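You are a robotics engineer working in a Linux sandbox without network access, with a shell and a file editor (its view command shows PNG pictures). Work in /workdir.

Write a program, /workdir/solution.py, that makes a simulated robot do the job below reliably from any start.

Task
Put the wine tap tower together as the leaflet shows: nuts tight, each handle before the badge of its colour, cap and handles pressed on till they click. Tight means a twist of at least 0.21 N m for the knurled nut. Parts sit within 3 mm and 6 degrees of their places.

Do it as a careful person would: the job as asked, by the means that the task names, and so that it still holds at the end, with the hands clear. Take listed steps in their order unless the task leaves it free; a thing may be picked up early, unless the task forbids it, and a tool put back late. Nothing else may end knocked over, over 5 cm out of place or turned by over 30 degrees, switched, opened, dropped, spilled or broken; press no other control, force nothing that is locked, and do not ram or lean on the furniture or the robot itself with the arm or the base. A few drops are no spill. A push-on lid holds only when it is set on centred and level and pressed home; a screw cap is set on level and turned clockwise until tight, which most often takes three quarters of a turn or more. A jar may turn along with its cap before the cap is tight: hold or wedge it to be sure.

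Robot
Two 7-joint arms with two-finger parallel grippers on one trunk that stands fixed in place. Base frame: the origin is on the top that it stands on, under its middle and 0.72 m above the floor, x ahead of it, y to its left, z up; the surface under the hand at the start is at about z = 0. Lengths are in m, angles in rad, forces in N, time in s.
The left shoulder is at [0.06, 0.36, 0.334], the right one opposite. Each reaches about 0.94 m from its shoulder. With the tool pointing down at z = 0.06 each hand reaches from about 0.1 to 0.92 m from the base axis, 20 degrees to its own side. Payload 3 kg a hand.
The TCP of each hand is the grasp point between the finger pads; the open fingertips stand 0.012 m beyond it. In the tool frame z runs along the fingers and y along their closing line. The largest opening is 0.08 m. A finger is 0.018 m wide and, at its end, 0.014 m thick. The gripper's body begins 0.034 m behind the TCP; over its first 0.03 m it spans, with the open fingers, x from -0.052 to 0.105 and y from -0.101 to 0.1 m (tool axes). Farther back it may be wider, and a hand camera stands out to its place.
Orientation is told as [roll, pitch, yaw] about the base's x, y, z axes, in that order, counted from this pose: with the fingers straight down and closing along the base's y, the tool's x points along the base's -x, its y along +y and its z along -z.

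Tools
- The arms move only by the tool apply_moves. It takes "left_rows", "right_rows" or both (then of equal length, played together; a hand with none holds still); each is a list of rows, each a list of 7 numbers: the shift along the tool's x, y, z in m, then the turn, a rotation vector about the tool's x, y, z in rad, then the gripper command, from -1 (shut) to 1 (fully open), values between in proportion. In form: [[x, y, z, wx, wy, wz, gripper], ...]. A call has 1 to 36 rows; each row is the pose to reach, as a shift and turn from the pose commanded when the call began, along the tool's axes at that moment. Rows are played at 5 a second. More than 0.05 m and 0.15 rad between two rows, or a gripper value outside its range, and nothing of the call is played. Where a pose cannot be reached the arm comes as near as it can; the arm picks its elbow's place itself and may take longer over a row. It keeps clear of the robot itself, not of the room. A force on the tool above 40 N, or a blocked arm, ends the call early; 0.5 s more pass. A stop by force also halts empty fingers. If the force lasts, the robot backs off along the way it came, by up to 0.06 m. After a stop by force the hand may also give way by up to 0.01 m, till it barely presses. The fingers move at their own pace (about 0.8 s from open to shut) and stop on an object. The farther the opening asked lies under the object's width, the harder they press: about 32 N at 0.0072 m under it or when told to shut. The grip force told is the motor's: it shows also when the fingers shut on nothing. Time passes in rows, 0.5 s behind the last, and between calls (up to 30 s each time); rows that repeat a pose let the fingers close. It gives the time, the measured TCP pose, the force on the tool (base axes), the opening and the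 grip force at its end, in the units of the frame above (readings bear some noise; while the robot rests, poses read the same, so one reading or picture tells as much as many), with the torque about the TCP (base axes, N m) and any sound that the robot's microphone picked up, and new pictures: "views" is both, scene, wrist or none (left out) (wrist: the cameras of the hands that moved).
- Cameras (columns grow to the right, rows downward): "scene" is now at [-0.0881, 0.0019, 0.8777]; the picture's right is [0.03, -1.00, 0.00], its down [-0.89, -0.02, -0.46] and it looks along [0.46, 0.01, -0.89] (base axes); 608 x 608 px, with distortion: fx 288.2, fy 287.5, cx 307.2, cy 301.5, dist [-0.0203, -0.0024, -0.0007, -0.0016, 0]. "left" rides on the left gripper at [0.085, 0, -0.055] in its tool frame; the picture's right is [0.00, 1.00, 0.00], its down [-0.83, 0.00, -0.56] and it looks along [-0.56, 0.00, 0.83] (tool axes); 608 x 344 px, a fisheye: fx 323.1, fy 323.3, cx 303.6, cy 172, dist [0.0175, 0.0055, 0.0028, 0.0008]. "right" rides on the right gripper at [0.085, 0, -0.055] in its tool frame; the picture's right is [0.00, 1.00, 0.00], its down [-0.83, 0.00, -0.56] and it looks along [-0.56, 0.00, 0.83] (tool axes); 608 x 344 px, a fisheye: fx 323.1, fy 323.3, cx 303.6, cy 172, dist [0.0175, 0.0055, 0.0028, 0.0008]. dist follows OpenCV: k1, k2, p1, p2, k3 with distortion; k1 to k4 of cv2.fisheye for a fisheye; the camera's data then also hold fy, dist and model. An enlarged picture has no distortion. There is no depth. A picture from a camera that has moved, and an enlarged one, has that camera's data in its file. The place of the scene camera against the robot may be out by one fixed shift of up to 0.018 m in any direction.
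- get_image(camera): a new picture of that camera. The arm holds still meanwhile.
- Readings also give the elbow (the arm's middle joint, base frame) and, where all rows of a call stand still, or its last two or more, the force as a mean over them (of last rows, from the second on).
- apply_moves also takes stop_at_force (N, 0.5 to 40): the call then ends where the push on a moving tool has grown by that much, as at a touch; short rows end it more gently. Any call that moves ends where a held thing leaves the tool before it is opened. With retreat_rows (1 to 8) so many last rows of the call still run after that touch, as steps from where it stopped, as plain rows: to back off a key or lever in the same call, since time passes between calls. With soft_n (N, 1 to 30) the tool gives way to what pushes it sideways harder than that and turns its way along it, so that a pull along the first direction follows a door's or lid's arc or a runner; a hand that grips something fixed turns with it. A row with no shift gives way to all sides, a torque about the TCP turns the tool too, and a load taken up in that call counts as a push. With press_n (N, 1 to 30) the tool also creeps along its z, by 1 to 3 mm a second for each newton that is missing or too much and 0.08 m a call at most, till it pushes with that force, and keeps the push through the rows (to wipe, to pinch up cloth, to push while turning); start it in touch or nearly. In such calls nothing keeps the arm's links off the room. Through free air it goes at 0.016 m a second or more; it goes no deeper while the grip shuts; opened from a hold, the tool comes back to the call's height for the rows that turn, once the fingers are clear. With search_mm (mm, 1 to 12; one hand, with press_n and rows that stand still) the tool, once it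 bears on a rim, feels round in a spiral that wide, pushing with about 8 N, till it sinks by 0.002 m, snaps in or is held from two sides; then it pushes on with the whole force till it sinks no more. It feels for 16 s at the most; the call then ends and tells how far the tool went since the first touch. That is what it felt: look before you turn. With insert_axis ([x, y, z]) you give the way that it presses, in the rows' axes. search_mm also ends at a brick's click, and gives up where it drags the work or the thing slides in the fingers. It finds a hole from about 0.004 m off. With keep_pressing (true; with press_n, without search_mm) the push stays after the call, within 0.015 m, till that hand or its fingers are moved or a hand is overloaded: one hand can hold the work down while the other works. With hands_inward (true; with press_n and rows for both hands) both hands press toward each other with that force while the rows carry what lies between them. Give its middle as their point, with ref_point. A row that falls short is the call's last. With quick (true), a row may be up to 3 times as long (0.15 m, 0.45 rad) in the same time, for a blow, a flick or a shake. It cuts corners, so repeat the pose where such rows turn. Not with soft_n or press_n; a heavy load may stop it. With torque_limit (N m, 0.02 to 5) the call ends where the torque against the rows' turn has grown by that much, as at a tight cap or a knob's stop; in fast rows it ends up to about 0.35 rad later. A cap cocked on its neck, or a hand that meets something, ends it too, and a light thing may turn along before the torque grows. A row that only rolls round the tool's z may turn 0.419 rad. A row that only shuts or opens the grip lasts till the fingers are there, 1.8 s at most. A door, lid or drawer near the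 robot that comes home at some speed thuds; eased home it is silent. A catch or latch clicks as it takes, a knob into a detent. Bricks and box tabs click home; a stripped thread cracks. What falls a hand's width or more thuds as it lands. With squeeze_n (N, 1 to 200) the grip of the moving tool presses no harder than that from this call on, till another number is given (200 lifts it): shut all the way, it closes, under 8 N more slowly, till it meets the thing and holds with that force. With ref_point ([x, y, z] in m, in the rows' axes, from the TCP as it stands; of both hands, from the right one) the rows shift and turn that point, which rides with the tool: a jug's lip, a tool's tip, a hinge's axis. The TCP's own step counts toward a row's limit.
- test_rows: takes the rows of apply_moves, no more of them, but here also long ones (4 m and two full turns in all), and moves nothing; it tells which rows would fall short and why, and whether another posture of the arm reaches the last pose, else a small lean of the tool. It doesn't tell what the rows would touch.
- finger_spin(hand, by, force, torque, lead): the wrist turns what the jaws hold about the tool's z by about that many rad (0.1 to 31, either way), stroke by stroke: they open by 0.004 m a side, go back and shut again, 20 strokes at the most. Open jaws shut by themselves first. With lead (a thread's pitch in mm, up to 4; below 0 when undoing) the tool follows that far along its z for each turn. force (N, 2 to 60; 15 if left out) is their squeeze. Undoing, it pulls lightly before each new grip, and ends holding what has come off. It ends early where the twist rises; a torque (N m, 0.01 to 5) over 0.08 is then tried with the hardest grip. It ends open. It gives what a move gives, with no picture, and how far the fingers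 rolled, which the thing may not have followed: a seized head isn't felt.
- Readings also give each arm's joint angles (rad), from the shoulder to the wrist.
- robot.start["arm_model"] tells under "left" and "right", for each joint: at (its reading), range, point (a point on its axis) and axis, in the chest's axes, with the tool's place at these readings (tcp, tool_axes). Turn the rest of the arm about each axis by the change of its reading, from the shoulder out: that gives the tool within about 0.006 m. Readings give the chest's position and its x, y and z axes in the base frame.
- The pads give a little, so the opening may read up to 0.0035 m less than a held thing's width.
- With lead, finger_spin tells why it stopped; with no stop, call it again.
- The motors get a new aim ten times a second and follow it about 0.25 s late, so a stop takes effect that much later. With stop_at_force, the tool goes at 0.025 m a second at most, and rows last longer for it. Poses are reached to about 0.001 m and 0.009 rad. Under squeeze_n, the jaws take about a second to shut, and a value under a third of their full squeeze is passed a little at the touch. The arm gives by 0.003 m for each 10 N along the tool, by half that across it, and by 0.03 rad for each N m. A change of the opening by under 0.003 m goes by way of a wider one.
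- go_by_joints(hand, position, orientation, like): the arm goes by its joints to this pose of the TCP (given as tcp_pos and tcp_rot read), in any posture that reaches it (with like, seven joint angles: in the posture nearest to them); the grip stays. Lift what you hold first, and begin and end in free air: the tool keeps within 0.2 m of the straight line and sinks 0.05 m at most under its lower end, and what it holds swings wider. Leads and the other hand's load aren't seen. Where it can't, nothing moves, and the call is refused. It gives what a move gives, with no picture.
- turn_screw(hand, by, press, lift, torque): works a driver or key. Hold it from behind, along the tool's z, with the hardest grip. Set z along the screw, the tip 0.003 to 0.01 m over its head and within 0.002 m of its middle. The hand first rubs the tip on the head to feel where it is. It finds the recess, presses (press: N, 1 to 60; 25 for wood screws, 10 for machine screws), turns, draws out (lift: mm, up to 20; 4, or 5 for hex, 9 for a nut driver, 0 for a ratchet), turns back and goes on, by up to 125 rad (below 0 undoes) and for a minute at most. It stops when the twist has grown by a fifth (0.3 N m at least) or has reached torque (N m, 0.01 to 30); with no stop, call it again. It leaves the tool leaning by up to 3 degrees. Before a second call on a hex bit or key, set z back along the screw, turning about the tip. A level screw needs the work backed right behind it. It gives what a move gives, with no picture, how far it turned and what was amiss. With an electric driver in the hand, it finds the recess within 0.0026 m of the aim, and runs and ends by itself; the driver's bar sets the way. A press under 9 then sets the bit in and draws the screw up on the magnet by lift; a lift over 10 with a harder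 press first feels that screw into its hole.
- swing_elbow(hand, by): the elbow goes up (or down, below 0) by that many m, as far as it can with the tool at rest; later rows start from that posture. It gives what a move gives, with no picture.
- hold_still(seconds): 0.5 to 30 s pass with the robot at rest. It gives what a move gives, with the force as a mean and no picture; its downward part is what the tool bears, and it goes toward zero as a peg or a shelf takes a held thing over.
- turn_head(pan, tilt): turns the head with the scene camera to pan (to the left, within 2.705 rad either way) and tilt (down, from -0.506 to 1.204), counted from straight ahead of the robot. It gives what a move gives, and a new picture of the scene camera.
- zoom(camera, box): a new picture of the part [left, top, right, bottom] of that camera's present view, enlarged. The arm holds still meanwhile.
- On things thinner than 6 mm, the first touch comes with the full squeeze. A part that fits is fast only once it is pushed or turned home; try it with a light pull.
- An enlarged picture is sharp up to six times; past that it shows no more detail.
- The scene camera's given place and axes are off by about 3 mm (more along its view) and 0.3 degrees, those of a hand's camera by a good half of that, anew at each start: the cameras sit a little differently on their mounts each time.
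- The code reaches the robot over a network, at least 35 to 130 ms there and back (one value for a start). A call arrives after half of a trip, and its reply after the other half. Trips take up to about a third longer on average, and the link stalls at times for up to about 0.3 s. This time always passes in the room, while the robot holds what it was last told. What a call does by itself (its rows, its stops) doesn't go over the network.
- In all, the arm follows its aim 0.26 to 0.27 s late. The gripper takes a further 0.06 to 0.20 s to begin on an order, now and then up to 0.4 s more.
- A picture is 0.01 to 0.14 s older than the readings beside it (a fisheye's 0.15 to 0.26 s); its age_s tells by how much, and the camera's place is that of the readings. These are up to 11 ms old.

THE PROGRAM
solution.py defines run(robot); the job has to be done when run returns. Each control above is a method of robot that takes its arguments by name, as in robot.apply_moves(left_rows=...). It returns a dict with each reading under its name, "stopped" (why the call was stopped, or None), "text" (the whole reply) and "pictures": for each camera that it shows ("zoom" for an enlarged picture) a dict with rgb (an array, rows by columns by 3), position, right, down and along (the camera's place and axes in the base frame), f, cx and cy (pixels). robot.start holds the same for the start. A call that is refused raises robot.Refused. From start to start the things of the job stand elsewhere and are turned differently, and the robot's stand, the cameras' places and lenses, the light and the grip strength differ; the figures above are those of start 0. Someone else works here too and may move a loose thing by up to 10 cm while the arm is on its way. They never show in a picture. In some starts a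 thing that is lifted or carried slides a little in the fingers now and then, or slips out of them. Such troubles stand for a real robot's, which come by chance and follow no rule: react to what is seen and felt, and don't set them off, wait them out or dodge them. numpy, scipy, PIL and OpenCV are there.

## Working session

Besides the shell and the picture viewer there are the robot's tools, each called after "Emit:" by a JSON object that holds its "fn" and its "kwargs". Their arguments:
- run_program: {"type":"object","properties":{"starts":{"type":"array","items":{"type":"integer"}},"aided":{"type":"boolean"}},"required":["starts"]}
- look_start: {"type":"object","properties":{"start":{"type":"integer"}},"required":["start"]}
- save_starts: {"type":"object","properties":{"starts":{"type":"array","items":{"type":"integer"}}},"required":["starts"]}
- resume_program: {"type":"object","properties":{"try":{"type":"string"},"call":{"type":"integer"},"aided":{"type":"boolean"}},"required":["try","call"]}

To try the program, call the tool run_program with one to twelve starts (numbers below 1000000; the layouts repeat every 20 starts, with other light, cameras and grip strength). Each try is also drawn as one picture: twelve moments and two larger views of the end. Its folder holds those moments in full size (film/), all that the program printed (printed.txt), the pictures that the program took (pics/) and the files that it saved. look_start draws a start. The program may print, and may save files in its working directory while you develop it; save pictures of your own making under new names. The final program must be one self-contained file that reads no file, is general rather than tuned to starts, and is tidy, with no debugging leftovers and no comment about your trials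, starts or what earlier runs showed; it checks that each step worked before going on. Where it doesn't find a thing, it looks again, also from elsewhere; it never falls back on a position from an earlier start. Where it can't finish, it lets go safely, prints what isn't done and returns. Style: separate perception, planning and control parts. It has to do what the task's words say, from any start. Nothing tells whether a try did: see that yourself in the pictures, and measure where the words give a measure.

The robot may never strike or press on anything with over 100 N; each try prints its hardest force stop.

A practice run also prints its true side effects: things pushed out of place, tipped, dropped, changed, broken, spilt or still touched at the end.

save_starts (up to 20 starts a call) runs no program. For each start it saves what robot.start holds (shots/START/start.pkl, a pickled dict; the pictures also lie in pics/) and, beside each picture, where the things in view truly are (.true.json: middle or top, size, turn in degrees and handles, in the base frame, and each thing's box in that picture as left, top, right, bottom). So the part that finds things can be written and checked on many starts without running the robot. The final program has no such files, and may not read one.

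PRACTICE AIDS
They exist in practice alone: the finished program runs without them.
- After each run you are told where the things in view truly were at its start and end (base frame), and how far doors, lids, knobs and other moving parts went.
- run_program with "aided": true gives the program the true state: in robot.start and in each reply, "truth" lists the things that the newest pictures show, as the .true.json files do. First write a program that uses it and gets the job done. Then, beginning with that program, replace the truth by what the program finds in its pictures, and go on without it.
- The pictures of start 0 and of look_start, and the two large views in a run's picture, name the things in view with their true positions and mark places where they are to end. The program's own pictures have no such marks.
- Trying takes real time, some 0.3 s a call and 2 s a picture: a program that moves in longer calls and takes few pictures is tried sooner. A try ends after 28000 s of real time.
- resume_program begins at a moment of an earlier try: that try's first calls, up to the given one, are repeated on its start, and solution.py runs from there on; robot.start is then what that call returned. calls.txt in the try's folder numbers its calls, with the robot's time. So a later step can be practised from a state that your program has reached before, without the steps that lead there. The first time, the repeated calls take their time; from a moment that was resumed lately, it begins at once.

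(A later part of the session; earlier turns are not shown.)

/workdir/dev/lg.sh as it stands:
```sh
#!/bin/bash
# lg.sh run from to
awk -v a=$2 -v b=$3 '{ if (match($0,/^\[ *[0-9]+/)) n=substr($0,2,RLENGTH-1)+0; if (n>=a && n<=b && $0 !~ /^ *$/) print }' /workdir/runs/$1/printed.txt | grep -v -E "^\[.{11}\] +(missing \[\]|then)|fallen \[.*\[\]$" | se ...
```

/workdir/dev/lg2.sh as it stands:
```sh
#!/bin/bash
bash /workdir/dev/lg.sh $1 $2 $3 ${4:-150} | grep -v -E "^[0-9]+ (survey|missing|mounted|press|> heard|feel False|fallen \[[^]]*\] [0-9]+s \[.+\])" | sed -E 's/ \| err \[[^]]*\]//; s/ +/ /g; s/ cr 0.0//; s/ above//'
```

```bash
cd /workdir && grep -n "^SURE\|^SEEN\|^CLEAR\|^ALOFT" src/*.py; grep -n "def free_places" -A28 src/d_plan.py; grep -n "def same_thing" -A10 src/*.py; ls runs/038_start86 | grep -E "^d0(6|7)" | head -40
```

```text
src/a_models.py:225:ALOFT = 0.12            # a part above this height is on the tower, not on the table
src/c_find.py:6:SEEN = 0.62         # the rating from which a part counts as found
src/c_find.py:7:CLEAR = 0.75        # the rating from which it is unlikely to be a mere pattern
src/c_find.py:8:SURE = 0.85         # the rating from which there is no doubt about it
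138:    def free_places(self, near):
139-        """Other, bare places on the table, the best first: not far off, and with nothing tall about."""
140-        points = self.obstacles().data
141-        places = grid(np.arange(0.12, BENCH_BACK - 0.1, 0.02), span(BENCH_SIDE - 0.15, 0.02), [0])
142-        bare, roomy = (cKDTree(points[(points[:, 2] > height) & (points[:, 2] < 0.25)] * [1, 1, 0]).query(places)[0] for height in (0, 0.04))
143-        costs = np.linalg.norm(places - near * [1, 1, 0], axis=1) - 8 * np.minimum(roomy, 0.16) - 4 * np.minimum(bare, 0.08)
144-        chosen = []
145-        for place in places[[index for index in np.argsort(costs) if bare[index] > 0.055]]:
146-            if level_gap(place, near) > 0.05 and all(level_gap(place, other) > 0.12 for other in chosen):
147-                chosen.append(place)
148-        return chosen[:4]
149-
150-
151-def row_axes(spots, usual):
152-    """Back, left and up of a row of holders."""
153-    if len(spots) < 2:
154-        return usual
155-    left = np.linalg.svd(np.array(spots) - np.mean(spots, axis=0))[2][0]
156-    left = left * np.sign(left @ usual[:, 1])
157-    return np.stack([cross(left, UP), left, UP], axis=1)
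158-
159-
160-def to_hand(body, position, axes):
161-    return replace(body, foot=(body.foot - position) @ axes, axis=body.axis @ axes, sunk=0.0)
162-
163-
164-def from_hand(load, position, axes):
165-    return replace(load, foot=position + axes @ load.foot, axis=axes @ load.axis)
166-
src/b_vision.py:289:def same_thing(one, other):
src/b_vision.py-290-    a, b = (np.linspace(body.foot, body.tip, 7)[:, :2] for body in (one, other))
src/b_vision.py-291-    gaps = np.linalg.norm(a[:, None] - b, axis=-1)
src/b_vision.py-292-    if not any({one.kind.colour, other.kind.colour} <= shades for shades in LIKE_SHADES):
src/b_vision.py-293-        return max(gaps.min(axis=0).max(), gaps.min(axis=1).max()) < 0.012
src/b_vision.py-294-    small, large = sorted(body.kind.shape.radius for body in (one, other))
src/b_vision.py-295-    if gaps.min() > 0.8 * (large + min(small, 0.008)):
src/b_vision.py-296-        return False
src/b_vision.py-297-    return gaps.min() < 0.008 or min(one.score, other.score) < 0.7 or max(one.share_in(other), other.share_in(one)) > 0.04
src/b_vision.py-298-
src/b_vision.py-299-
d0609_surveyF13.jpg
d0616_mounted.jpg
d0621_mounted.jpg
d0624_mounted.jpg
d0627_mounted.jpg
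d0642_surveyF14.jpg
d0642_surveyF15.jpg
d0650_mounted.jpg
d0654_mounted.jpg
d0657_mounted.jpg
d0660_mounted.jpg
d0675_surveyF16.jpg
d0675_surveyF17.jpg
d0684_mounted.jpg
d0689_mounted.jpg
d0692_mounted.jpg
d0695_mounted.jpg
d0710_surveyF18.jpg
d0710_surveyF19.jpg
d0718_again.jpg
d0729_inhand.jpg
d0739_mounted.jpg
d0750_again.jpg
d0770_surveyF20.jpg
d0770_surveyF21.jpg
d0779_again.jpg
d0799_surveyF22.jpg
d0799_surveyF23.jpg
```

```bash
cd /workdir && bash dev/lg2.sh 038_start76 590 950 | cut -c1-200 | head -120
```

```text
591 RESULT ok lever 3 forced 100
612 reach_any left False 0 0.0s []
612 reach_any left False 0 0.0s []
612 reach_any left False 0 0.0s []
612 reach_any left False 0 0.0s []
612 reach_any left False 0 0.0s []
620 reach_any left False 0 0.0s []
620 reach_any left False 0 0.0s []
664 reach_any right False 3 0.0s [ 0.185 -0.27 0.322 0. 0.47 ]
664 reach_any right False 3 0.0s [ 0.129 -0.2 0.332 0. 0.301]
667 + nut [268.7 -357.8 16.2] tilt 0.0 sc 0.84 tt 0
691 RESULT FAIL lever 4 forced Hopeless('no lever is to be found')
694 choose Seat washer left [0.309 0.384 0.024 0. 0.4 ] st 0.004 lean 0.40 skew 0.00 cost 1.37 1.4s
700 again washer [306.6 382.9 12.4] tilt 0.0 sc 0.96 tt 0 moved [-1.3 -1.2 0.0]
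712 inhand washer [332.6 92.9 273.7] tilt 0.2 sc 0.72 tt 0 d [-0.5 -0.7 0.8]
719 feel True tcp [334.8 95.4 222.2] foot [333.6 94.5 207.3] F [0.1 -0.9 0.0] w 0.0189
724 RESULT ok washer 2 43
727 choose Seat washer left [0.278 0.298 0.024 0.194 0.55 ] st 0.004 lean 0.03 skew 0.00 cost 1.47 1.4s
734 again washer [276.8 295.6 16.6] tilt 30.3 sc 0.85 tt 31 moved [-0.3 -1.8 0.5]
749 inhand washer [332.4 5.6 274.4] tilt 0.2 sc 0.57 tt 6 d [-0.5 -0.4 1.2]
752 feel True tcp [331.3 5.0 216.3] foot [333.6 5.1 206.7] F [-0.6 0.6 0.3] w 0.0195
757 RESULT ok washer 3 61
760 choose Seat nut left [ 0.243 -0.295 0.03 0. 0.1 ] st 0.021 lean 0.10 skew 0.00 cost 1.95 1.1s
764 barred left [ 0.243 -0.295 0.066 0. 0.1 ] [ 0.65 0.97 0.76 1.6 -0.68 0.9 1.64] from [ 0.278 -0.295 0.066 0.002 0.099] [ 0.62 1. 
767 barred left [ 0.243 -0.295 0.066 0. 0.1 ] [ 0.56 1.07 0.9 1.58 -0.85 0.97 1.71] from [ 0.278 -0.296 0.066 0.002 0.098] [ 0.52 1.1
770 barred left [ 0.243 -0.295 0.066 0. 0.1 ] [ 0.85 0.85 0.5 1.62 -0.39 0.81 1.49] from [ 0.278 -0.295 0.066 -0.004 0.1 ] [ 0.83 0.8
770 reach_any left False 3 0.2s [ 0.243 -0.295 0.066 0. 0.1 ]
 the left arm cannot come down to the nut
775 choose Seat nut left [ 0.243 -0.295 0.03 -0.4 -0.1 ] st 0.021 lean -0.10 skew 0.00 cost 2.10 1.3s
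783 again nut [243.4 -296.1 18.6] tilt 0.0 sc 0.77 tt 0 moved [0.3 -0.8 1.0]
790 FORCED nut [ 0.24 -0.3 0.07]
 the nut slipped out of the fingers
814 + nut [169.5 -348.1 13.7] tilt 90.6 sc 0.64 tt 90
814 choose Seat nut None 0.1s
814 choose Siding nut None 0.5s
814 choose thorough Siding nut left [ 0.177 -0.344 0.018 -2.37 -0.45 ] st 0.003 lean -2.03 skew 0.29 cr 1.0 slanting cost 7.77 5.7s
 the nut is moved to a free place first
819 barred left [ 0.19 -0.332 0.054 -2.37 -0.45 ] [ 0.69 0.99 0.71 1.72 -0.35 0.44 -0.97] from [ 0.19 -0.297 0.054 -2.37 -0.454] [ 0.63 0.9
822 barred left [ 0.19 -0.332 0.054 -2.37 -0.45 ] [ 0.59 1.09 0.83 1.7 -0.6 0.5 -0.82] from [ 0.19 -0.297 0.055 -2.369 -0.454] [ 0.54 0.9
825 barred left [ 0.19 -0.332 0.054 -2.37 -0.45 ] [ 0.74 0.96 0.66 1.72 -0.23 0.43 -1.05] from [ 0.19 -0.296 0.054 -2.371 -0.456] [ 0.67 0.9
825 reach_any left False 3 1.6s [ 0.19 -0.332 0.054 -2.37 -0.45 ]
 the left arm cannot come down to the nut
838 choose Seat nut None 0.1s
838 choose Siding nut None 0.5s
838 choose thorough Siding nut left [ 0.177 -0.344 0.018 -2.468 -0.45 ] st 0.003 lean -2.03 skew 0.20 cr 1.0 slanting cost 10.16 8.0s
 the nut is moved to a free place first
842 barred left [ 0.191 -0.333 0.054 -2.468 -0.45 ] [ 0.67 1.03 0.75 1.68 -0.36 0.52 -1.07] from [ 0.191 -0.334 0.37 -2.467 -0.445] [ 0.5 0.5
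844 barred left [ 0.191 -0.333 0.054 -2.468 -0.45 ] [ 0.56 1.13 0.88 1.66 -0.63 0.58 -0.92] from [ 0.191 -0.333 0.41 -2.464 -0.45 ] [ 0.38 0.7
845 barred left [ 0.191 -0.333 0.054 -2.468 -0.45 ] [ 0.5 1.2 0.96 1.64 -0.77 0.63 -0.85] from [ 0.191 -0.333 0.41 -2.465 -0.45 ] [ 0.38 0.7
845 reach_any left False 3 1.3s [ 0.191 -0.333 0.054 -2.468 -0.45 ]
 the left arm cannot come down to the nut
856 choose Seat nut None 0.1s
856 choose thorough Siding nut left [ 0.177 -0.344 0.018 -2.468 -0.45 ] st 0.003 lean -2.03 skew 0.20 cr 1.0 slanting cost 12.16 7.4s
 the nut is moved to a free place first
860 barred left [ 0.191 -0.333 0.054 -2.468 -0.45 ] [ 0.67 1.03 0.75 1.68 -0.36 0.52 -1.07] from [ 0.191 -0.333 0.37 -2.466 -0.445] [ 0.5 0.5
862 barred left [ 0.191 -0.333 0.054 -2.468 -0.45 ] [ 0.56 1.13 0.88 1.66 -0.63 0.58 -0.92] from [ 0.191 -0.333 0.41 -2.471 -0.452] [ 0.38 0.7
864 barred left [ 0.191 -0.333 0.054 -2.468 -0.45 ] [ 0.5 1.2 0.96 1.64 -0.77 0.63 -0.85] from [ 0.191 -0.333 0.41 -2.469 -0.45 ] [ 0.38 0.7
864 reach_any left False 3 1.3s [ 0.191 -0.333 0.054 -2.468 -0.45 ]
 the left arm cannot come down to the nut
868 choose Seat [] None 0.0s
868 choose thorough Siding nut left [ 0.177 -0.344 0.018 -2.37 -0.45 ] st 0.003 lean -2.03 skew 0.29 cr 1.0 slanting cost 13.77 5.7s
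 the nut is moved to a free place first
872 barred left [ 0.19 -0.332 0.054 -2.37 -0.45 ] [ 0.69 0.99 0.71 1.72 -0.35 0.44 -0.97] from [ 0.189 -0.297 0.054 -2.37 -0.452] [ 0.63 0.9
875 barred left [ 0.19 -0.332 0.054 -2.37 -0.45 ] [ 0.59 1.09 0.83 1.7 -0.6 0.5 -0.82] from [ 0.19 -0.297 0.054 -2.37 -0.452] [ 0.54 1. 
878 barred left [ 0.19 -0.332 0.054 -2.37 -0.45 ] [ 0.74 0.96 0.66 1.72 -0.23 0.43 -1.05] from [ 0.19 -0.296 0.054 -2.372 -0.454] [ 0.67 0.8
878 reach_any left False 3 1.7s [ 0.19 -0.332 0.054 -2.37 -0.45 ]
 the left arm cannot come down to the nut
891 choose Seat [] None 0.0s
891 drag nut right [ 0.167 -0.391 0.044 -0.314 1. ] op 0.080 by [10.6 10.6] cost 1.59 4.3s
 the nut is moved to a free place first
896 feel True tcp [167.0 -390.8 44.7] foot None F [0.6 0.0 1.0] w 0.0794
897 wiped [-1.1 -0.4 1.1] [1.5 -0.4 3.5]
900 reach_any right False 3 3.8s [0.334 0.094 0.283 0. 0.25 ]
900 reach_any right False 3 3.8s [0.334 0.094 0.283 0.9 0.25 ]
900 reach_any right False 3 4.0s [ 0.334 0.094 0.283 -0.9 0.25 ]
900 reach_any right False 3 3.9s [ 0.48 -0.36 0.794 0. -0.7 ]
909 reach_any right False 3 0.0s [ 0.215 -0.413 0.322 0. 0.47 ]
914 + nut [161.6 -338.6 19.0] tilt 84.4 sc 0.68 tt 90
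924 + nut [161.8 -337.6 16.0] tilt 91.4 sc 0.71 tt 90
924 choose Seat nut None 0.1s
924 choose Siding nut None 0.4s
924 choose thorough Siding nut None 2.4s
924 drag nut right [ 0.152 -0.289 0.046 0.471 1. ] op 0.080 by [12.5 21.7] cost 1.06 3.6s
 the nut is moved to a free place first
929 barred right [ 0.152 -0.289 0.051 0.471 1. ] [ 0.58 0.25 -0.02 2.89 0.09 1.01 -0. ] from [ 0.184 -0.273 0.091 0.389 1.004] [0.43 0.12
933 barred right [ 0.152 -0.289 0.051 0.471 1. ] [ 0.88 0.26 -0.27 2.89 0.19 1.02 -0.08] from [ 0.272 -0.235 0.22 0.309 0.932] [ 1.65 -0.
935 barred right [ 0.152 -0.289 0.051 0.471 1. ] [ 1.15 0.29 -0.5 2.88 0.28 1.04 -0.15] from [ 0.262 -0.24 0.22 0.311 0.932] [ 1.48 -0.
935 reach_any right False 3 4.2s [ 0.152 -0.289 0.051 0.471 1. ]
 there is no free way for the right hand
938 choose Seat nut None 0.1s
938 choose Siding nut None 0.4s
938 choose thorough Siding nut None 2.5s
938 drag nut right [ 0.178 -0.287 0.047 -0.157 0.8 ] op 0.080 by [20.0 34.6] cost 0.80 1.9s
 the nut is moved to a free place first
940 barred right [ 0.178 -0.287 0.052 -0.157 0.8 ] [ 0.92 0.13 -0.6 2.99 0.53 0.87 -0.06] from [ 0.178 -0.218 0.052 -0.157 0.801] [ 0.94 0.
943 barred right [ 0.178 -0.287 0.052 -0.157 0.8 ] [ 1.48 0.27 -1.07 2.97 0.73 0.98 -0.21] from [ 0.203 -0.263 0.052 -0.156 0.801] [ 1.46 0.
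943 reach_any right False 2 1.0s [ 0.178 -0.287 0.052 -0.157 0.8 ]
 there is no free way for the right hand
947 choose Seat nut None 0.1s
947 choose thorough Siding nut None 2.6s
947 drag nut right [ 0.172 -0.31 0.047 0. 0.9 ] op 0.033 by [12.5 21.7] cost 0.86 2.6s
 the nut is moved to a free place first
948 END cpu 1504
```

```bash
cd /workdir && bash dev/lg.sh 038_start76 540 695 200 | cut -c1-220 | head -80; ls runs/038_start76 | grep -E "^[dk]0(5|6)"; ls runs/038_start76/film | head -20
```

```text
540 again lever [343.1 447.8 37.4] tilt 0.0 sc 0.92 | err [-0.9 -0.2 -0.6] tt 0 moved [-2.4 -0.9 0.1]
545 FORCED lever [0.34 0.45 0.09]
  the lever slipped out of the fingers
553 survey [([361.4 450.9] 0.09) ([226.9 436.3] 0.09)]
566 missing ['lever' 'nut'] 20s
566 choose Seat lever left [ 0.343  0.292  0.057 -1.     0.1  ] st 0.048 lean 0.10 skew 0.00 cr 0.0 above cost 1.10 1.4s
573 again lever [343.1 292.1 37.4] tilt 0.0 sc 0.93 | err [-0.9 0.1 -0.6] tt 0 moved [-0.2 -0.5 0.6]
583 inhand lever [333.4 4.9 262.1] tilt 0.2 sc 0.77 | err [-0.6 -0.1 0.1] tt 0 d [-0.1 -0.7 -0.0]
585 feel False tcp [333.3 7.0 258.1] foot [333.0 6.6 207.8] F [0.0 -1.3 -0.7] w 0.0077
587 feel True tcp [333.3 5.9 232.1] foot [333.0 5.5 181.8] F [0.3 0.5 0.8] w 0.0077
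591 mounted lever [333.3 5.9 211.7] tilt 0.3 sc 0.85 | err [-0.7 -0.1 -0.3] tt 0 d [0.2 0.1 0.2]
591 RESULT ok lever 3 forced 100
594 survey [([583.5 49.7] 0.17)]
601 missing ['lever' 'nut'] 60s
601 survey [([583.3 -200.3] 0.17)]
608 missing ['lever' 'nut'] 67s
608 survey [([583.7 299.7] 0.17)]
612 reach_any left False 0 0.0s []
612 reach_any left False 0 0.0s []
612 reach_any left False 0 0.0s []
612 reach_any left False 0 0.0s []
612 reach_any left False 0 0.0s []
612 missing ['lever' 'nut'] 0s
612 survey [([583.2 -430.3] 0.17)]
619 missing ['lever' 'nut'] 61s
619 survey [([583.9 529.7] 0.17)]
620 reach_any left False 0 0.0s []
620 reach_any left False 0 0.0s []
620 missing ['lever' 'nut'] 0s
620 survey [([353.5 49.9] 0.17)]
626 missing ['lever' 'nut'] 109s
626 survey [([353.3 -200.1] 0.17)]
633 fallen ['lever' 'nut'] 83s ['nut [242.4 -294.8 17.8] tilt 0.0 sc 0.96 | err [-1.6 1.2 -1.2] tt 0' 'nut [268.6 -356.8 17.5] tilt 0.0 sc 0.88 | err [-1.4 1.2 -1.5] tt 0']
633 missing ['lever' 'nut'] 86s
633 survey [([353.7 299.9] 0.17)]
640 missing ['lever' 'nut'] 91s
640 survey [([353.2 -430.1] 0.17)]
647 fallen ['lever' 'nut'] 74s ['nut [268.5 -356.9 19.2] tilt 0.0 sc 1.00 | err [-1.5 1.1 0.2] tt 0' 'nut [242.9 -295.1 19.3] tilt 0.0 sc 0.94 | err [-1.1 0.9 0.3] tt 0']
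647 missing ['lever' 'nut'] 76s
647 survey [([353.9 529.9] 0.17)]
654 missing ['lever' 'nut'] 109s
654 survey [([133.5 50.1] 0.17)]
660 missing ['lever' 'nut'] 87s
660 survey [([133.3 -199.9] 0.17)]
664 reach_any right False 3 0.0s [ 0.185 -0.27   0.322  0.     0.47 ]
664 reach_any right False 3 0.0s [ 0.129 -0.2    0.332  0.     0.301]
667 fallen ['lever' 'nut'] 83s ['nut [242.5 -295.3 17.1] tilt 0.0 sc 0.88 | err [-1.5 0.7 -1.9] tt 0' 'nut [268.7 -357.8 16.2] tilt 0.0 sc 0.84 | err [-1.3 0.2 -2.8] tt 0' 'nut [58.1 -14.2 17.3] tilt 
667 + nut [268.7 -357.8 16.2] tilt 0.0 sc 0.84 | err [-1.3 0.2 -2.8] tt 0
667 missing ['lever' 'nut'] 85s
667 survey [([133.7 300.1] 0.17)]
677 missing ['lever' 'nut'] 88s
677 survey [([133.2 -429.9] 0.17)]
684 fallen ['lever' 'nut'] 73s ['nut [269.2 -357.7 17.3] tilt 0.0 sc 0.99 | err [-0.8 0.3 -1.7] tt 0' 'nut [243.1 -295.2 17.6] tilt 0.0 sc 0.92 | err [-0.9 0.8 -1.4] tt 0']
684 missing ['lever' 'nut'] 76s
684 survey [([133.9 530.1] 0.17)]
691 missing ['lever' 'nut'] 99s
691 RESULT FAIL lever 4 forced Hopeless('no lever is to be found')
694 choose Seat washer left [0.309 0.384 0.024 0.    0.4  ] st 0.004 lean 0.40 skew 0.00 cr 0.0 above cost 1.37 1.4s
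d0503_again.jpg
d0520_inhand.jpg
d0532_mounted.jpg
d0540_again.jpg
d0566_surveyF12.jpg
d0566_surveyF13.jpg
d0573_again.jpg
d0583_inhand.jpg
d0591_mounted.jpg
d0601_surveyF14.jpg
d0608_surveyF15.jpg
d0619_surveyF16.jpg
d0626_surveyF17.jpg
d0633_surveyF18.jpg
d0640_surveyF19.jpg
d0647_surveyF20.jpg
d0654_surveyF21.jpg
d0660_surveyF22.jpg
d0667_surveyF23.jpg
d0677_surveyF24.jpg
d0684_surveyF25.jpg
d0691_surveyF26.jpg
k0503_again.pkl
k0520_inhand.pkl
k0532_mounted.pkl
k0540_again.pkl
k0566_surveyF12.pkl
k0566_surveyF13.pkl
k0573_again.pkl
k0583_inhand.pkl
k0591_mounted.pkl
k0601_surveyF14.pkl
k0608_surveyF15.pkl
k0619_surveyF16.pkl
k0626_surveyF17.pkl
k0633_surveyF18.pkl
k0640_surveyF19.pkl
k0647_surveyF20.pkl
k0654_surveyF21.pkl
k0660_surveyF22.pkl
k0667_surveyF23.pkl
k0677_surveyF24.pkl
k0684_surveyF25.pkl
k0691_surveyF26.pkl
00_0s.png
01_51s.png
02_91s.png
03_163s.png
04_256s.png
05_438s.png
06_619s.png
07_857s.png
08_1106s.png
09_1421s.png
10_1665s.png
11_2013s.png
```

View /workdir/runs/038_start76/d0566_surveyF12.jpg

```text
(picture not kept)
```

```bash
cd /workdir && cat src/c_find.py | sed -n 1,260p
```

```text
# ======================================================================================
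# Perception: finding the things
# ======================================================================================

FIXED = 1e-6        # the doubt of a number that is known
SEEN = 0.62         # the rating from which a part counts as found
CLEAR = 0.75        # the rating from which it is unlikely to be a mere pattern
SURE = 0.85         # the rating from which there is no doubt about it
FAINT = 0.42        # the rating that will do where something else speaks for its being there


def find_tower(view):
    """The tower, as a round opening with a row of four taps before it, or None."""
    rims = sweep(view, Body(TAP, TAP_HEIGHT * UP), 0.55)
    best, chosen = 0.0, None
    for column in sweep(view, Body(COLUMN, COLUMN_HEIGHT * UP), 0.5)[:5] if len(rims) >= 4 else ():
        for yaw in span(math.pi / 2, 0.02):
            places = column.foot + grid([-COLUMN_SETBACK], TAP_SPACING * (1.5 - np.arange(4)), [0]) @ turn(yaw * UP).T
            taps = [min(rims, key=lambda rim: level_gap(rim.foot, place)) for place in places]
            merit = column.score + sum(tap.score for tap in taps)
            if merit > best and all(level_gap(tap.foot, place) < 0.009 for tap, place in zip(taps, places)):
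                best, chosen = merit, Tower(taps, column, [])
    if chosen is None:
        return None
    badge = grid([BADGE_SETBACK], span(0.028, 0.004), BADGE_HEIGHT - TAP_HEIGHT + span(0.01, 0.002)) @ chosen.axes.T
    shares = np.array([[view.look_up(view.colour(colour), view.pixel(tap.foot + badge)).mean() for colour in COLOURS]
                       for tap in chosen.taps])
    taps, colours = linear_sum_assignment(shares, maximize=True)
    chosen.colours = [COLOURS[colour] for colour in colours]
    return chosen if np.sort(shares[taps, colours])[1] > 0.2 else None


def true_eye(eye, rough, measured):
    """Where the camera really is that saw the tower in the one place, when it stands in the other."""
    seen, real = (np.array([tap.foot for tap in tower.taps]) for tower in (rough, measured))
    return (real - (seen - eye) * level_gap(real[0], real[-1]) / level_gap(seen[0], seen[-1])).mean(axis=0)


def find_leaflet(view):
    """The middle of the leaflet's lower edge, and its axes: through it, to its left, and up along it."""
    corners = np.array([(0, -0.5, 0), (0, 0.5, 0), (0, 0.5, 1), (0, -0.5, 1)]) * [0, LEAFLET_WIDTH, LEAFLET_LENGTH]
    sides = np.roll(corners, -1, axis=0) - corners
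    border, along = np.linspace(corners, corners + sides, 25).reshape(-1, 3), np.tile(unit(sides), (25, 1))

    def best_near(middle, yaw, step, count):
        axes, places = turn(yaw * UP) @ turn([0, LEAFLET_LEAN, 0]), middle + grid(span(count * step, step), span(count * step, step), [0])
        strokes = view.pixel(middle + (border + 1e-3 * along) @ axes.T) - view.pixel(middle + border @ axes.T)
        scores = view.agreement(view.pixel(places[:, None] + border @ axes.T), unit(strokes[:, ::-1] * [1, -1]), 0.6 * step * view.scale(middle))
        return scores.max(), places[scores.argmax()], yaw, axes

    _, middle, yaw, _ = max((best_near(cell, yaw, 0.006, 12) for cell in grid([0.37, 0.52], span(0.45, 0.15), [0]) for yaw in span(0.45, 0.03)),
                            key=lambda sighting: sighting[0])
    _, middle, _, axes = max((best_near(middle, yaw + more, 0.002, 6) for more in span(0.04, 0.01)), key=lambda sighting: sighting[0])
    return middle, axes


def changes(before, after, height):
    """The points at that height which look otherwise in the second picture than in the first, taken from the same place."""
    near = np.ones((3, 3), np.uint8)
    old, new = (cv2.GaussianBlur(view.tone, (0, 0), 1.3) for view in (before, after))
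    change = np.maximum(new - cv2.dilate(old, near), cv2.erode(old, near) - new).max(axis=-1)
    return after.on_level(np.argwhere(cv2.morphologyEx(change, cv2.MORPH_OPEN, near) > 0.15)[:, ::-1], height)


def patches(points):
    """Middle and radius of circles that take in the points with a margin; the fullest first."""
    found = []
    while len(points):
        tree = cKDTree(points)
        near = np.linalg.norm(points - points[tree.query_ball_point(points, 0.03, return_length=True).argmax()], axis=1) < 0.085
        low, high = points[near].min(axis=0), points[near].max(axis=0)
        found.append(((low + high) / 2, 0.06 + (high - low).max() / 2))
        points = points[~near]
    return found


def as_stocked(kind):
    return [Body(kind, TRAY_HEIGHT * UP, sunk=kind.sunk)]


def as_fallen(kind):
    """The ways in which a part may rest on a tray."""
    lying = [Body(kind, np.zeros(3), axis) for tilt, count in kind.rests for axis in headings(count, tilt)]
    return as_stocked(kind) + [body.moved((TRAY_HEIGHT - body.lowest) * UP) for body in lying]


def as_perched(kind):
    """The ways in which a long part may be caught on top of the tower."""
    upright = Body(kind, (PERCH_HEIGHT - kind.shape.height / 2) * UP)
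    behind_badge = replace(upright, sunk=0.028)
    return [body.tilted(axis) for body, tilts in ((upright, ((0.3, 10), (0.7, 20), (1.1, 28), (1.55, 32), (2.0, 28))),
                                                  (behind_badge, ((0.0, 1), (0.25, 8))))
            for tilt, count in tilts for axis in headings(count, tilt)]


def candidates(view, kinds, attitudes, least, traces=None):
    found = []
    for kind in kinds:
        found += apart([body for model in attitudes(kind) for body in sweep(view, model, least, traces)])[:8]
    return sorted(found, key=lambda body: -body.score)


def either_way(body):
    """A nut looks much the same from both ends."""
    return [body, body.tilted(-body.axis)] if body.kind is NUT else [body]


def poses_like(body, fallen):
    """The part as it is thought to rest. A fallen one, and any washer, may just as well lean some other way."""
    if body.kind is WASHER and body.tilt < 0.7:
        return [body.tilted(axis) for axis in (UP.copy(), body.axis, *headings(8, 0.5))]
    if not fallen:
        return [body]
    if body.kind.long and body.tilt > 0.1:
        across = unit(cross(UP, body.axis))
        return [body.tilted(swung(body.axis, across, angle)) for angle in span(0.45, 0.15)]
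    if body.kind.long:
        return [body] + [body.tilted(axis, 0.85) for axis in (*headings(8, 0.16), *headings(14, 0.3))]
    return [body] + [body.tilted(axis) for axis in headings(6, 0.004 / body.kind.shape.radius) @ frame_along(body.axis).T]


def unsupported(body, floor, rise=0.0):
    """How far the body, raised by that much, would be sunk in or float. floor: tells between which heights a body can rest."""
    least, most = floor(body)
    return np.maximum(np.maximum(least - body.lowest - rise, body.lowest + rise - most) - 0.002, 0.0)


def fit_resting(starts, views, floor, shifts, step, reaches):
    """The resting part, looked for at these shifts from each start. On its foot or head is taken to be likelier than leaning."""
    def merit(fit):
        return fit.score + (0.015 if fit.kind is WASHER else 0.04) * (abs(fit.axis[2]) > 0.995) - 40 * unsupported(fit, floor)

    def on_floor(start):
        faults = unsupported(start, floor, shifts[:, 2])
        return shifts[faults <= max(faults.min(), 0.0005)]

    starts = [best_shift(start, views, on_floor(start), step) for start in starts]
    fits = [refine(start, views, [0.003] * 3 + [np.interp(abs(start.axis[2]), [0.6, 0.9, 0.99, 1], [0.15, 0.05, 0.05, 0.01])] * 3, reaches=reaches)
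            for start in sorted(starts, key=merit)[-4:]]
    fit = max(fits, key=merit).facing(UP)
    fit.score -= 40 * unsupported(fit, floor)
    return fit.tilted(UP * np.sign(fit.axis[2])) if abs(fit.axis[2]) > 0.993 else fit


def locate(body, views, floor, fallen):
    """Height and attitude of a part that the first of the pictures shows."""
    sight = views[0].eye - body.middle
    shifts = grid(span(0.002, 0.001), span(0.002, 0.001), [0])[:, None] + np.arange(-0.012, 0.024, 0.0015)[:, None] * sight / sight[2]
    starts = [pose for end in (either_way(body) if fallen else [body]) for pose in poses_like(end, fallen)]
    fit = fit_resting(starts, views, floor, shifts.reshape(-1, 3), 0.001, (0.002, 0.001, 0.0005))
    return fit.tilted(UP.copy()) if fit.kind is WASHER and fit.tilt < 0.4 else fit


def mere_pattern(body, views):
    """Whether stripes have been taken for the part: a washer is plain, and the ribs of a lying nut do not go on beside it."""
    if body.kind is NUT and abs(body.axis[2]) < 0.5:
        aside = np.arange(0.02, 0.04, 0.0005)[:, None] * unit(cross(UP, body.axis))
        beside = best_shift(body, views, (np.concatenate([aside, -aside])[:, None] + span(0.003, 0.001)[:, None] * body.axis).reshape(-1, 3), 0.0005)
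        return rate(beside, views) > 0.75 * rate(body, views)
    return body.kind is WASHER and min(view.mottle(body) for view in views) > 0.7


def credible(body, views):
    """The body, rated also by its colour, by how much of it is in sight and by whether it may be a mere pattern."""
    shares = [view.coloured(body) for view in views]
    sight = min(1.0, 0.4 + 0.6 * sum(view.in_sight(body) for view in views))
    return replace(body, score=(sight * body.score + 0.1 * np.mean(shares) - 0.35 * mere_pattern(body, views)) * (max(shares) > 0.4))


def find_parts(views, kinds, floor, attitudes, traces=None):
    """The loose parts that two pictures from different places show. On traces, fainter sightings count as well."""
    found, fallen = [], attitudes is not as_stocked
    for coloured in (False, True):
        pair = [view.muted() for view in views] if coloured and fallen else views
        for first, second in (pair, pair[::-1]):
            wanted = [kind for kind in kinds if (kind.colour not in GREYS) == coloured]
            for guess in candidates(first, wanted, attitudes, 0.45 if traces is None else 0.35, traces):
                if not any(body.score > SURE and same_thing(guess, body) and guess.score < body.score - 0.1 for body in found):
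                    found.append(credible(locate(guess, [first, second], floor, fallen), views))
    return apart([body for body in found if body.score > 0.08 + (SEEN if traces is None else FAINT)])


def find_again(body, view, floor):
    """The part in a close picture, if it is still within a few millimetres of where it was; else None."""
    sight, fallen = unit(view.eye - body.middle), body.tilt > 0.1
    view = view.muted() if fallen and body.kind.colour not in GREYS else view
    coarse, fine = (grid(span(reach, step), span(reach, step), [0]) for reach, step in ((0.008, 0.0007), (0.002, 0.0005)))

    def fitted(depth, may_lean):
        moved = [best_shift(end.moved(nearer * sight), [view], coarse, 0.0007) for end in either_way(body) for nearer in span(depth, 0.002)]
        moved.sort(key=lambda start: 40 * unsupported(start, floor) - start.score)
        return max((fit_resting(poses_like(start, may_lean), [view], floor, fine, 0.0005, (0.0008, 0.0005, 0.0003, 0.0003)) for start in moved[:3]),
                   key=lambda fit: fit.score)

    fit = fitted(0.002, fallen)
    if fit.score < 0.8 and (farther := fitted(0.012, fallen or body.kind.long)).score > fit.score + 0.06:
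        fit = farther
    least = 0.7 if view.coloured(fit) < 0.3 else FAINT if fallen else 0.55
    return fit.facing(body.axis) if fit.score > least else None


def find_mounted(body, view):
    """The part on the tower, in its place or stuck above it."""
    shifts = grid(span(0.0007, 0.0007), span(0.0007, 0.0007), span(0.003, 0.0005))
    starts = [best_shift(body.moved(rise * UP), [view], shifts, 0.0005) for rise in np.arange(0, 0.045, 0.006)]
    if body.kind is LEVER:
        fits = [refine(start, [view], [0.0004, 0.0004, 0.001, 0.03, 0.03, FIXED], pivot=start.foot) for start in starts]
    else:
        fits = [refine(start, [view], [0.0004, 0.0004, 0.002, 0.01, 0.01, FIXED], reaches=(0.0006, 0.0004, 0.0003)) for start in starts]
    return max(fits, key=lambda fit: fit.score - 3 * abs(fit.foot[2] - body.foot[2]))


def in_place(seen, wanted):
    return np.linalg.norm(seen.foot - wanted.foot) < 0.0022 and seen.tilt < 0.08


def find_in_hand(body, view, position, axes, bias):
    """The held part. It may have slid down or, which is less likely by the bias, have turned between the pads."""
    expected, held = len(view.outline(body)[0]), (position - body.foot) @ body.axis
    level = np.stack([cross(axes[:, 1], UP), axes[:, 1], UP], axis=1)

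    def merit(fit):
        evidence = fit.score * min(1.0, len(view.outline(fit)[0]) / (0.85 * expected + 1))
        return (evidence + 0.2 * view.coloured(fit) - 0.4 * view.spill(fit) - 0.15 * math.acos(min(1.0, fit.axis @ body.axis))
                - 5 * np.linalg.norm(fit.at(held) - body.at(held)))

    def best(starts, *spans):
        return max((best_shift(start, [view], grid(*spans) @ level.T, 0.0005) for start in starts), key=merit)

    fine = span(0.0006, 0.0003)
    slid = best((body.moved(-drop * UP) for drop in np.arange(-0.006, 0.025, 0.001)), fine, fine, span(0.0005, 0.00025))
    if slid.score + bias > 0.8:
        return slid
    turned = best((start.moved(np.zeros(3), turn(angle * axes[:, 1]), position) for angle in span(0.6, 0.04) for start in (body, slid)),
                  span(0.002, 0.0004), fine[::2], span(0.003, 0.0005))
    return turned if merit(turned) > merit(slid) + bias / 3 else slid


def behind_fingers(position, axes, opening):
    """A function that tells which points the fingers hide from an eye."""
    low, high = (corners[:3] for corners in hand_blocks(opening))
    low, high = np.concatenate([low, low * [1, -1, 1]]), np.concatenate([high, high * [1, -1, 1]])
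    low, high = np.minimum(low, high) - 0.0006, np.maximum(low, high) + 0.0006

    def screen(eye, points):
        start, rays = (eye - position) @ axes, (points - eye) @ axes + 1e-12
        one, other = (low - start) / rays[:, None], (high - start) / rays[:, None]
        enter, leave = np.minimum(one, other).max(axis=2), np.maximum(one, other).min(axis=2)
        return ((enter < leave) & (enter < 1) & (leave > 0)).any(axis=1)
    return screen


class Cameras:
    """Takes enlarged pictures of places, and keeps the errors of the cameras' mounts."""

    def __init__(self, link, arms):
        self.link, self.arms = link, arms
        self.errors = {name: np.zeros(6) for name in ("scene", *arms)}
        self.lenses = {}
        for name in self.errors:
```

```bash
cd /workdir && cat dev/kv.py | head -40; cat dev/reg.py; grep -n "^LEVER\|^WASHER\|^NUT\|^CAP\|^HANDLES" -A3 src/a_models.py; grep -n "def floor" -A22 src/d_plan.py; grep -n "surveyF" -B12 -A6 dev/hook.py
```

```text
import sys,pickle,glob,time
sys.path.insert(0,'/workdir')
exec(''.join(open(f).read() for f in sorted(glob.glob('/workdir/src/[a-e]_*.py'))))
from mont import mont
np.set_printoptions(precision=4,suppress=True,linewidth=200)
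BYNAME={k.name:k for k in (*KINDS,TAP,COLUMN)}
NOSCREEN=[]
def unflat(x):
    if isinstance(x,tuple) and x and isinstance(x[0],str):
        if x[0]=='B': return Body(BYNAME[x[1]],x[2],x[3],x[4],x[5])
        if x[0]=='V':
            _,png,f,c,eye,axes,pos,ax,w=x
            v=View(dict(rgb=cv2.imdecode(png,1),f=f,cx=c[0],cy=c[1],position=eye,right=axes[:,0],down=axes[:,1],along=axes[:,2]),np.zeros(6),[behind_fingers(pos,ax,w)])
            v.hand=(pos,ax,w); return v
    if isinstance(x,list): return [unflat(y) for y in x]
    return x
def kl(f): return [unflat(x) for x in pickle.load(open(f,'rb'))]
def ld(d,n,err=np.zeros(6)):
    p=pickle.load(open(f'{d}/{n}.pkl','rb')); v=View(p,err,NOSCREEN); v.st=p['st']; return v
def draw(v,bodies,im=None,label=True):
    im=v.rgb.copy() if im is None else im
    for b in bodies:
        if b is None: continue
        pts,n=v.outline(b)
        for u in v.pixel(pts): cv2.circle(im,tuple(int(round(x*8)) for x in u),6,(0,255,255),-1,cv2.LINE_AA,3)
        u=v.pixel(b.middle)
        if label: cv2.putText(im,f'{b.kind.name[:6]} {b.score:.2f}',(int(u[0])-25,int(u[1])-18),0,0.45,(255,60,255),1,cv2.LINE_AA)
    return im
def sheet(ims,cols,out='/tmp/m.png',scale=1):
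    ims=[cv2.resize(i,None,fx=scale,fy=scale,interpolation=cv2.INTER_AREA) if scale!=1 else i for i in ims]
    h,w=max(i.shape[0] for i in ims),max(i.shape[1] for i in ims)
    S=np.zeros((h*math.ceil(len(ims)/cols),w*cols,3),np.uint8)
    for k,i in enumerate(ims): S[k//cols*h:k//cols*h+i.shape[0],k%cols*w:k%cols*w+i.shape[1]]=i
    cv2.imwrite(out,S[...,::-1])
def mm(v): return np.round(np.asarray(v)*1000,1).tolist()
DIRS=sorted(glob.glob('/workdir/runs/020_*'))
import sys,os; SRC=sys.argv[1]; MODE=sys.argv[2]
exec(open('/workdir/dev/c35.py').read())
exec(''.join(open(f).read() for f in sorted(glob.glob(f'/workdir/{SRC}/[cd]_*.py'))))
@lru_cache
def world(run):
    w=World(RE,np.array([-0.088,0,0.878])); w.set_tower(TOWER); w.set_leaflet(*leaflet(run))
    w.loose=[true_body(t) for t in S[0]['before'] if kind_of(t['name'])]+[Body(CAP,np.array([0.402,-0.25,0.009]),sunk=CAP.sunk,score=1)]; w.add_holders(TOWER); return w
T104=[dict(name='knurled nut',centre=[0.267,-0.446,0.016])]
def err(b,truth,f):
    c=[np.linalg.norm(b.middle-t['centre']) for t in (T104 if '037' in f else truth or []) if b.kind.name.split()[-1] in t['name']]
    return round(1000*min(c,default=0.999))
def one(f):
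    w=world(f.split('/')[-2]); d=kl(f); t=time.time()
    if 'again' in f:
        b,v,old,truth=d
        if b.tilt<0.1 and old is not None and old.score>0.8: return
        r=[x for x in [find_again(b,v,w.floor)] if x]
    else:
        views,old,kinds,tr,truth,_=d; kinds={b.kind for b in old}|({NUT} if '037' in f and int(f.split('/k')[1][:4])<775 else set())
        if not kinds or (NUT in kinds)!=(MODE=='nut') or MODE!='nut' and (tr is None or sum(map(ord,f))%2): return
        for v in views: v.screen_off(w.screens())
        r=find_parts(views,[NUT] if MODE=='nut' else list(kinds),w.floor,as_fallen,None if tr is None else cKDTree(tr))
    return f.split('_start')[1].replace('survey','').replace('.pkl','')+' '+' '.join(f'{b.kind.name[:3]}:{b.score:.2f}/{err(b,truth,f)}' for b in r)
fs=sorted(glob.glob('/workdir/runs/036_*/k*.pkl')+glob.glob('/workdir/runs/037_start104/k0[78]*.pkl'))
fs=[f for f in fs if ('again' in f if MODE=='again' else 'surveyF' in f and 'FP' not in f)]
for f in [f for f in fs if not ARGS[2:] or ARGS[2] in f]:
    if r:=one(f): print(r,flush=True)
199:LEVER = Kind("lever", Shape([(0, 0), (5.8, 0), (7.5, 2), (7.5, 9), (6.7, 10.3), (6.7, 12.7), (7.4, 14), (7.4, 22), (4.15, 22),
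200-                             (4.15, 57.4), (3, 59), (0, 59)], creases=(7, 10)),
201-             "brass", count=4, grips=(0.048, 0.038, 0.011), grip_width=0.008, seat=-0.022, sunk=0.015, rests=((0.75, 16), (1.6, 32)))
202:WASHER = Kind("washer", Shape([(5.4, 0), (9.7, 0), (10.15, 0.5), (10.15, 7.5), (9.7, 8), (5.4, 8), (4.6, 7.2), (4.6, 0.8)],
203-                              creases=(3, 4, 5, 6)),
204-              "white", count=4, grips=(0.004,), grip_width=0.020, play=0.0075, rests=((0.5, 6), (1.0, 10), (1.57, 13)))
205:NUT = Kind("nut", Shape([(11.3, 0), (15, 0), (16, 1), (16, 19), (13, 22), (4.95, 22), (4.95, 19), (11.3, 19)],
206-                        creases=(0, 4, 5), knurl=2),
207-           "steel", count=4, grips=(0.021, 0.011, 0.003), grip_width=0.0315, play=0.0075, seat=-0.003, bore=0.019,
208-           rests=((0.45, 6), (1.57, 24), (2.7, 6), (3.14, 1)))
209:CAP = Kind("cap", Shape([(0, 0), (32, 0), (34.4, 3), (34.4, 11), (39, 11), (39, 14), (26, 20), (12, 21.6), (7, 22), (7, 25),
210-                         (11.9, 27.8), (11.9, 39), (9, 42), (0, 42)], creases=(5, 12)),
211-           "steel", grips=(0.035, -0.003), grip_width=0.024, seat=-0.011, sunk=0.012, clicks=True,
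212-           rests=((0.18, 6), (0.4, 12), (2.3, 16), (3.14, 1)))
--
215:HANDLES = {colour: Kind(f"{colour} handle", HANDLE_SHAPE, colour, grips=(0.065, 0.048, 0.030), grip_width=0.0245, seat=0.017,
216-                        sunk=0.010, clicks=True, rests=((1.52, 32),)) for colour in COLOURS}
217-KINDS = (CAP, LEVER, WASHER, NUT, *HANDLES.values())
218-TAP = Kind("tap", Rim(11.0, 8.93), "steel")
100:    def floor(self, part):
101-        """The least and the greatest height at which a part can rest where it is: on a tray, on the bare table or on something else."""
102-        if self.footings is None:
103-            return 0.0, math.inf
104-        middle = part.middle
105-        flats, others = self.footings
106-        near = flats.data[flats.query_ball_point(middle * [1, 1, 0], 0.012, p=math.inf)]
107-        if len(near) and np.ptp(near[:, :2], axis=0).min() > 0.014 and not part.kind.long:
108-            return near[0, 2] + self.GIVE, math.inf
109-        return 0.0, 0.0 if middle[2] < ALOFT and others.query(middle[:2])[0] > part.kind.leeway + part.kind.shape.radius else math.inf
110-
111-    def screens(self):
112-        """The points of all that may hide something on the table."""
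113-        points = np.concatenate(self.tower + self.leaflet[:1] + [body.skin for body in self.mounted])
114-        return points[points[:, 2] > 0.03]
115-
116-    def on_tower(self, places):
117-        """Those of the places that lie on or close by the top of the tower."""
118-        points = np.concatenate(self.tower)
119-        return places[cKDTree(points[points[:, 2] > 0.17, :2]).query(places[:, :2])[0] < 0.015]
120-
121-    def parts(self, kind):
122-        return [part for part in self.loose if part.kind is kind]
```

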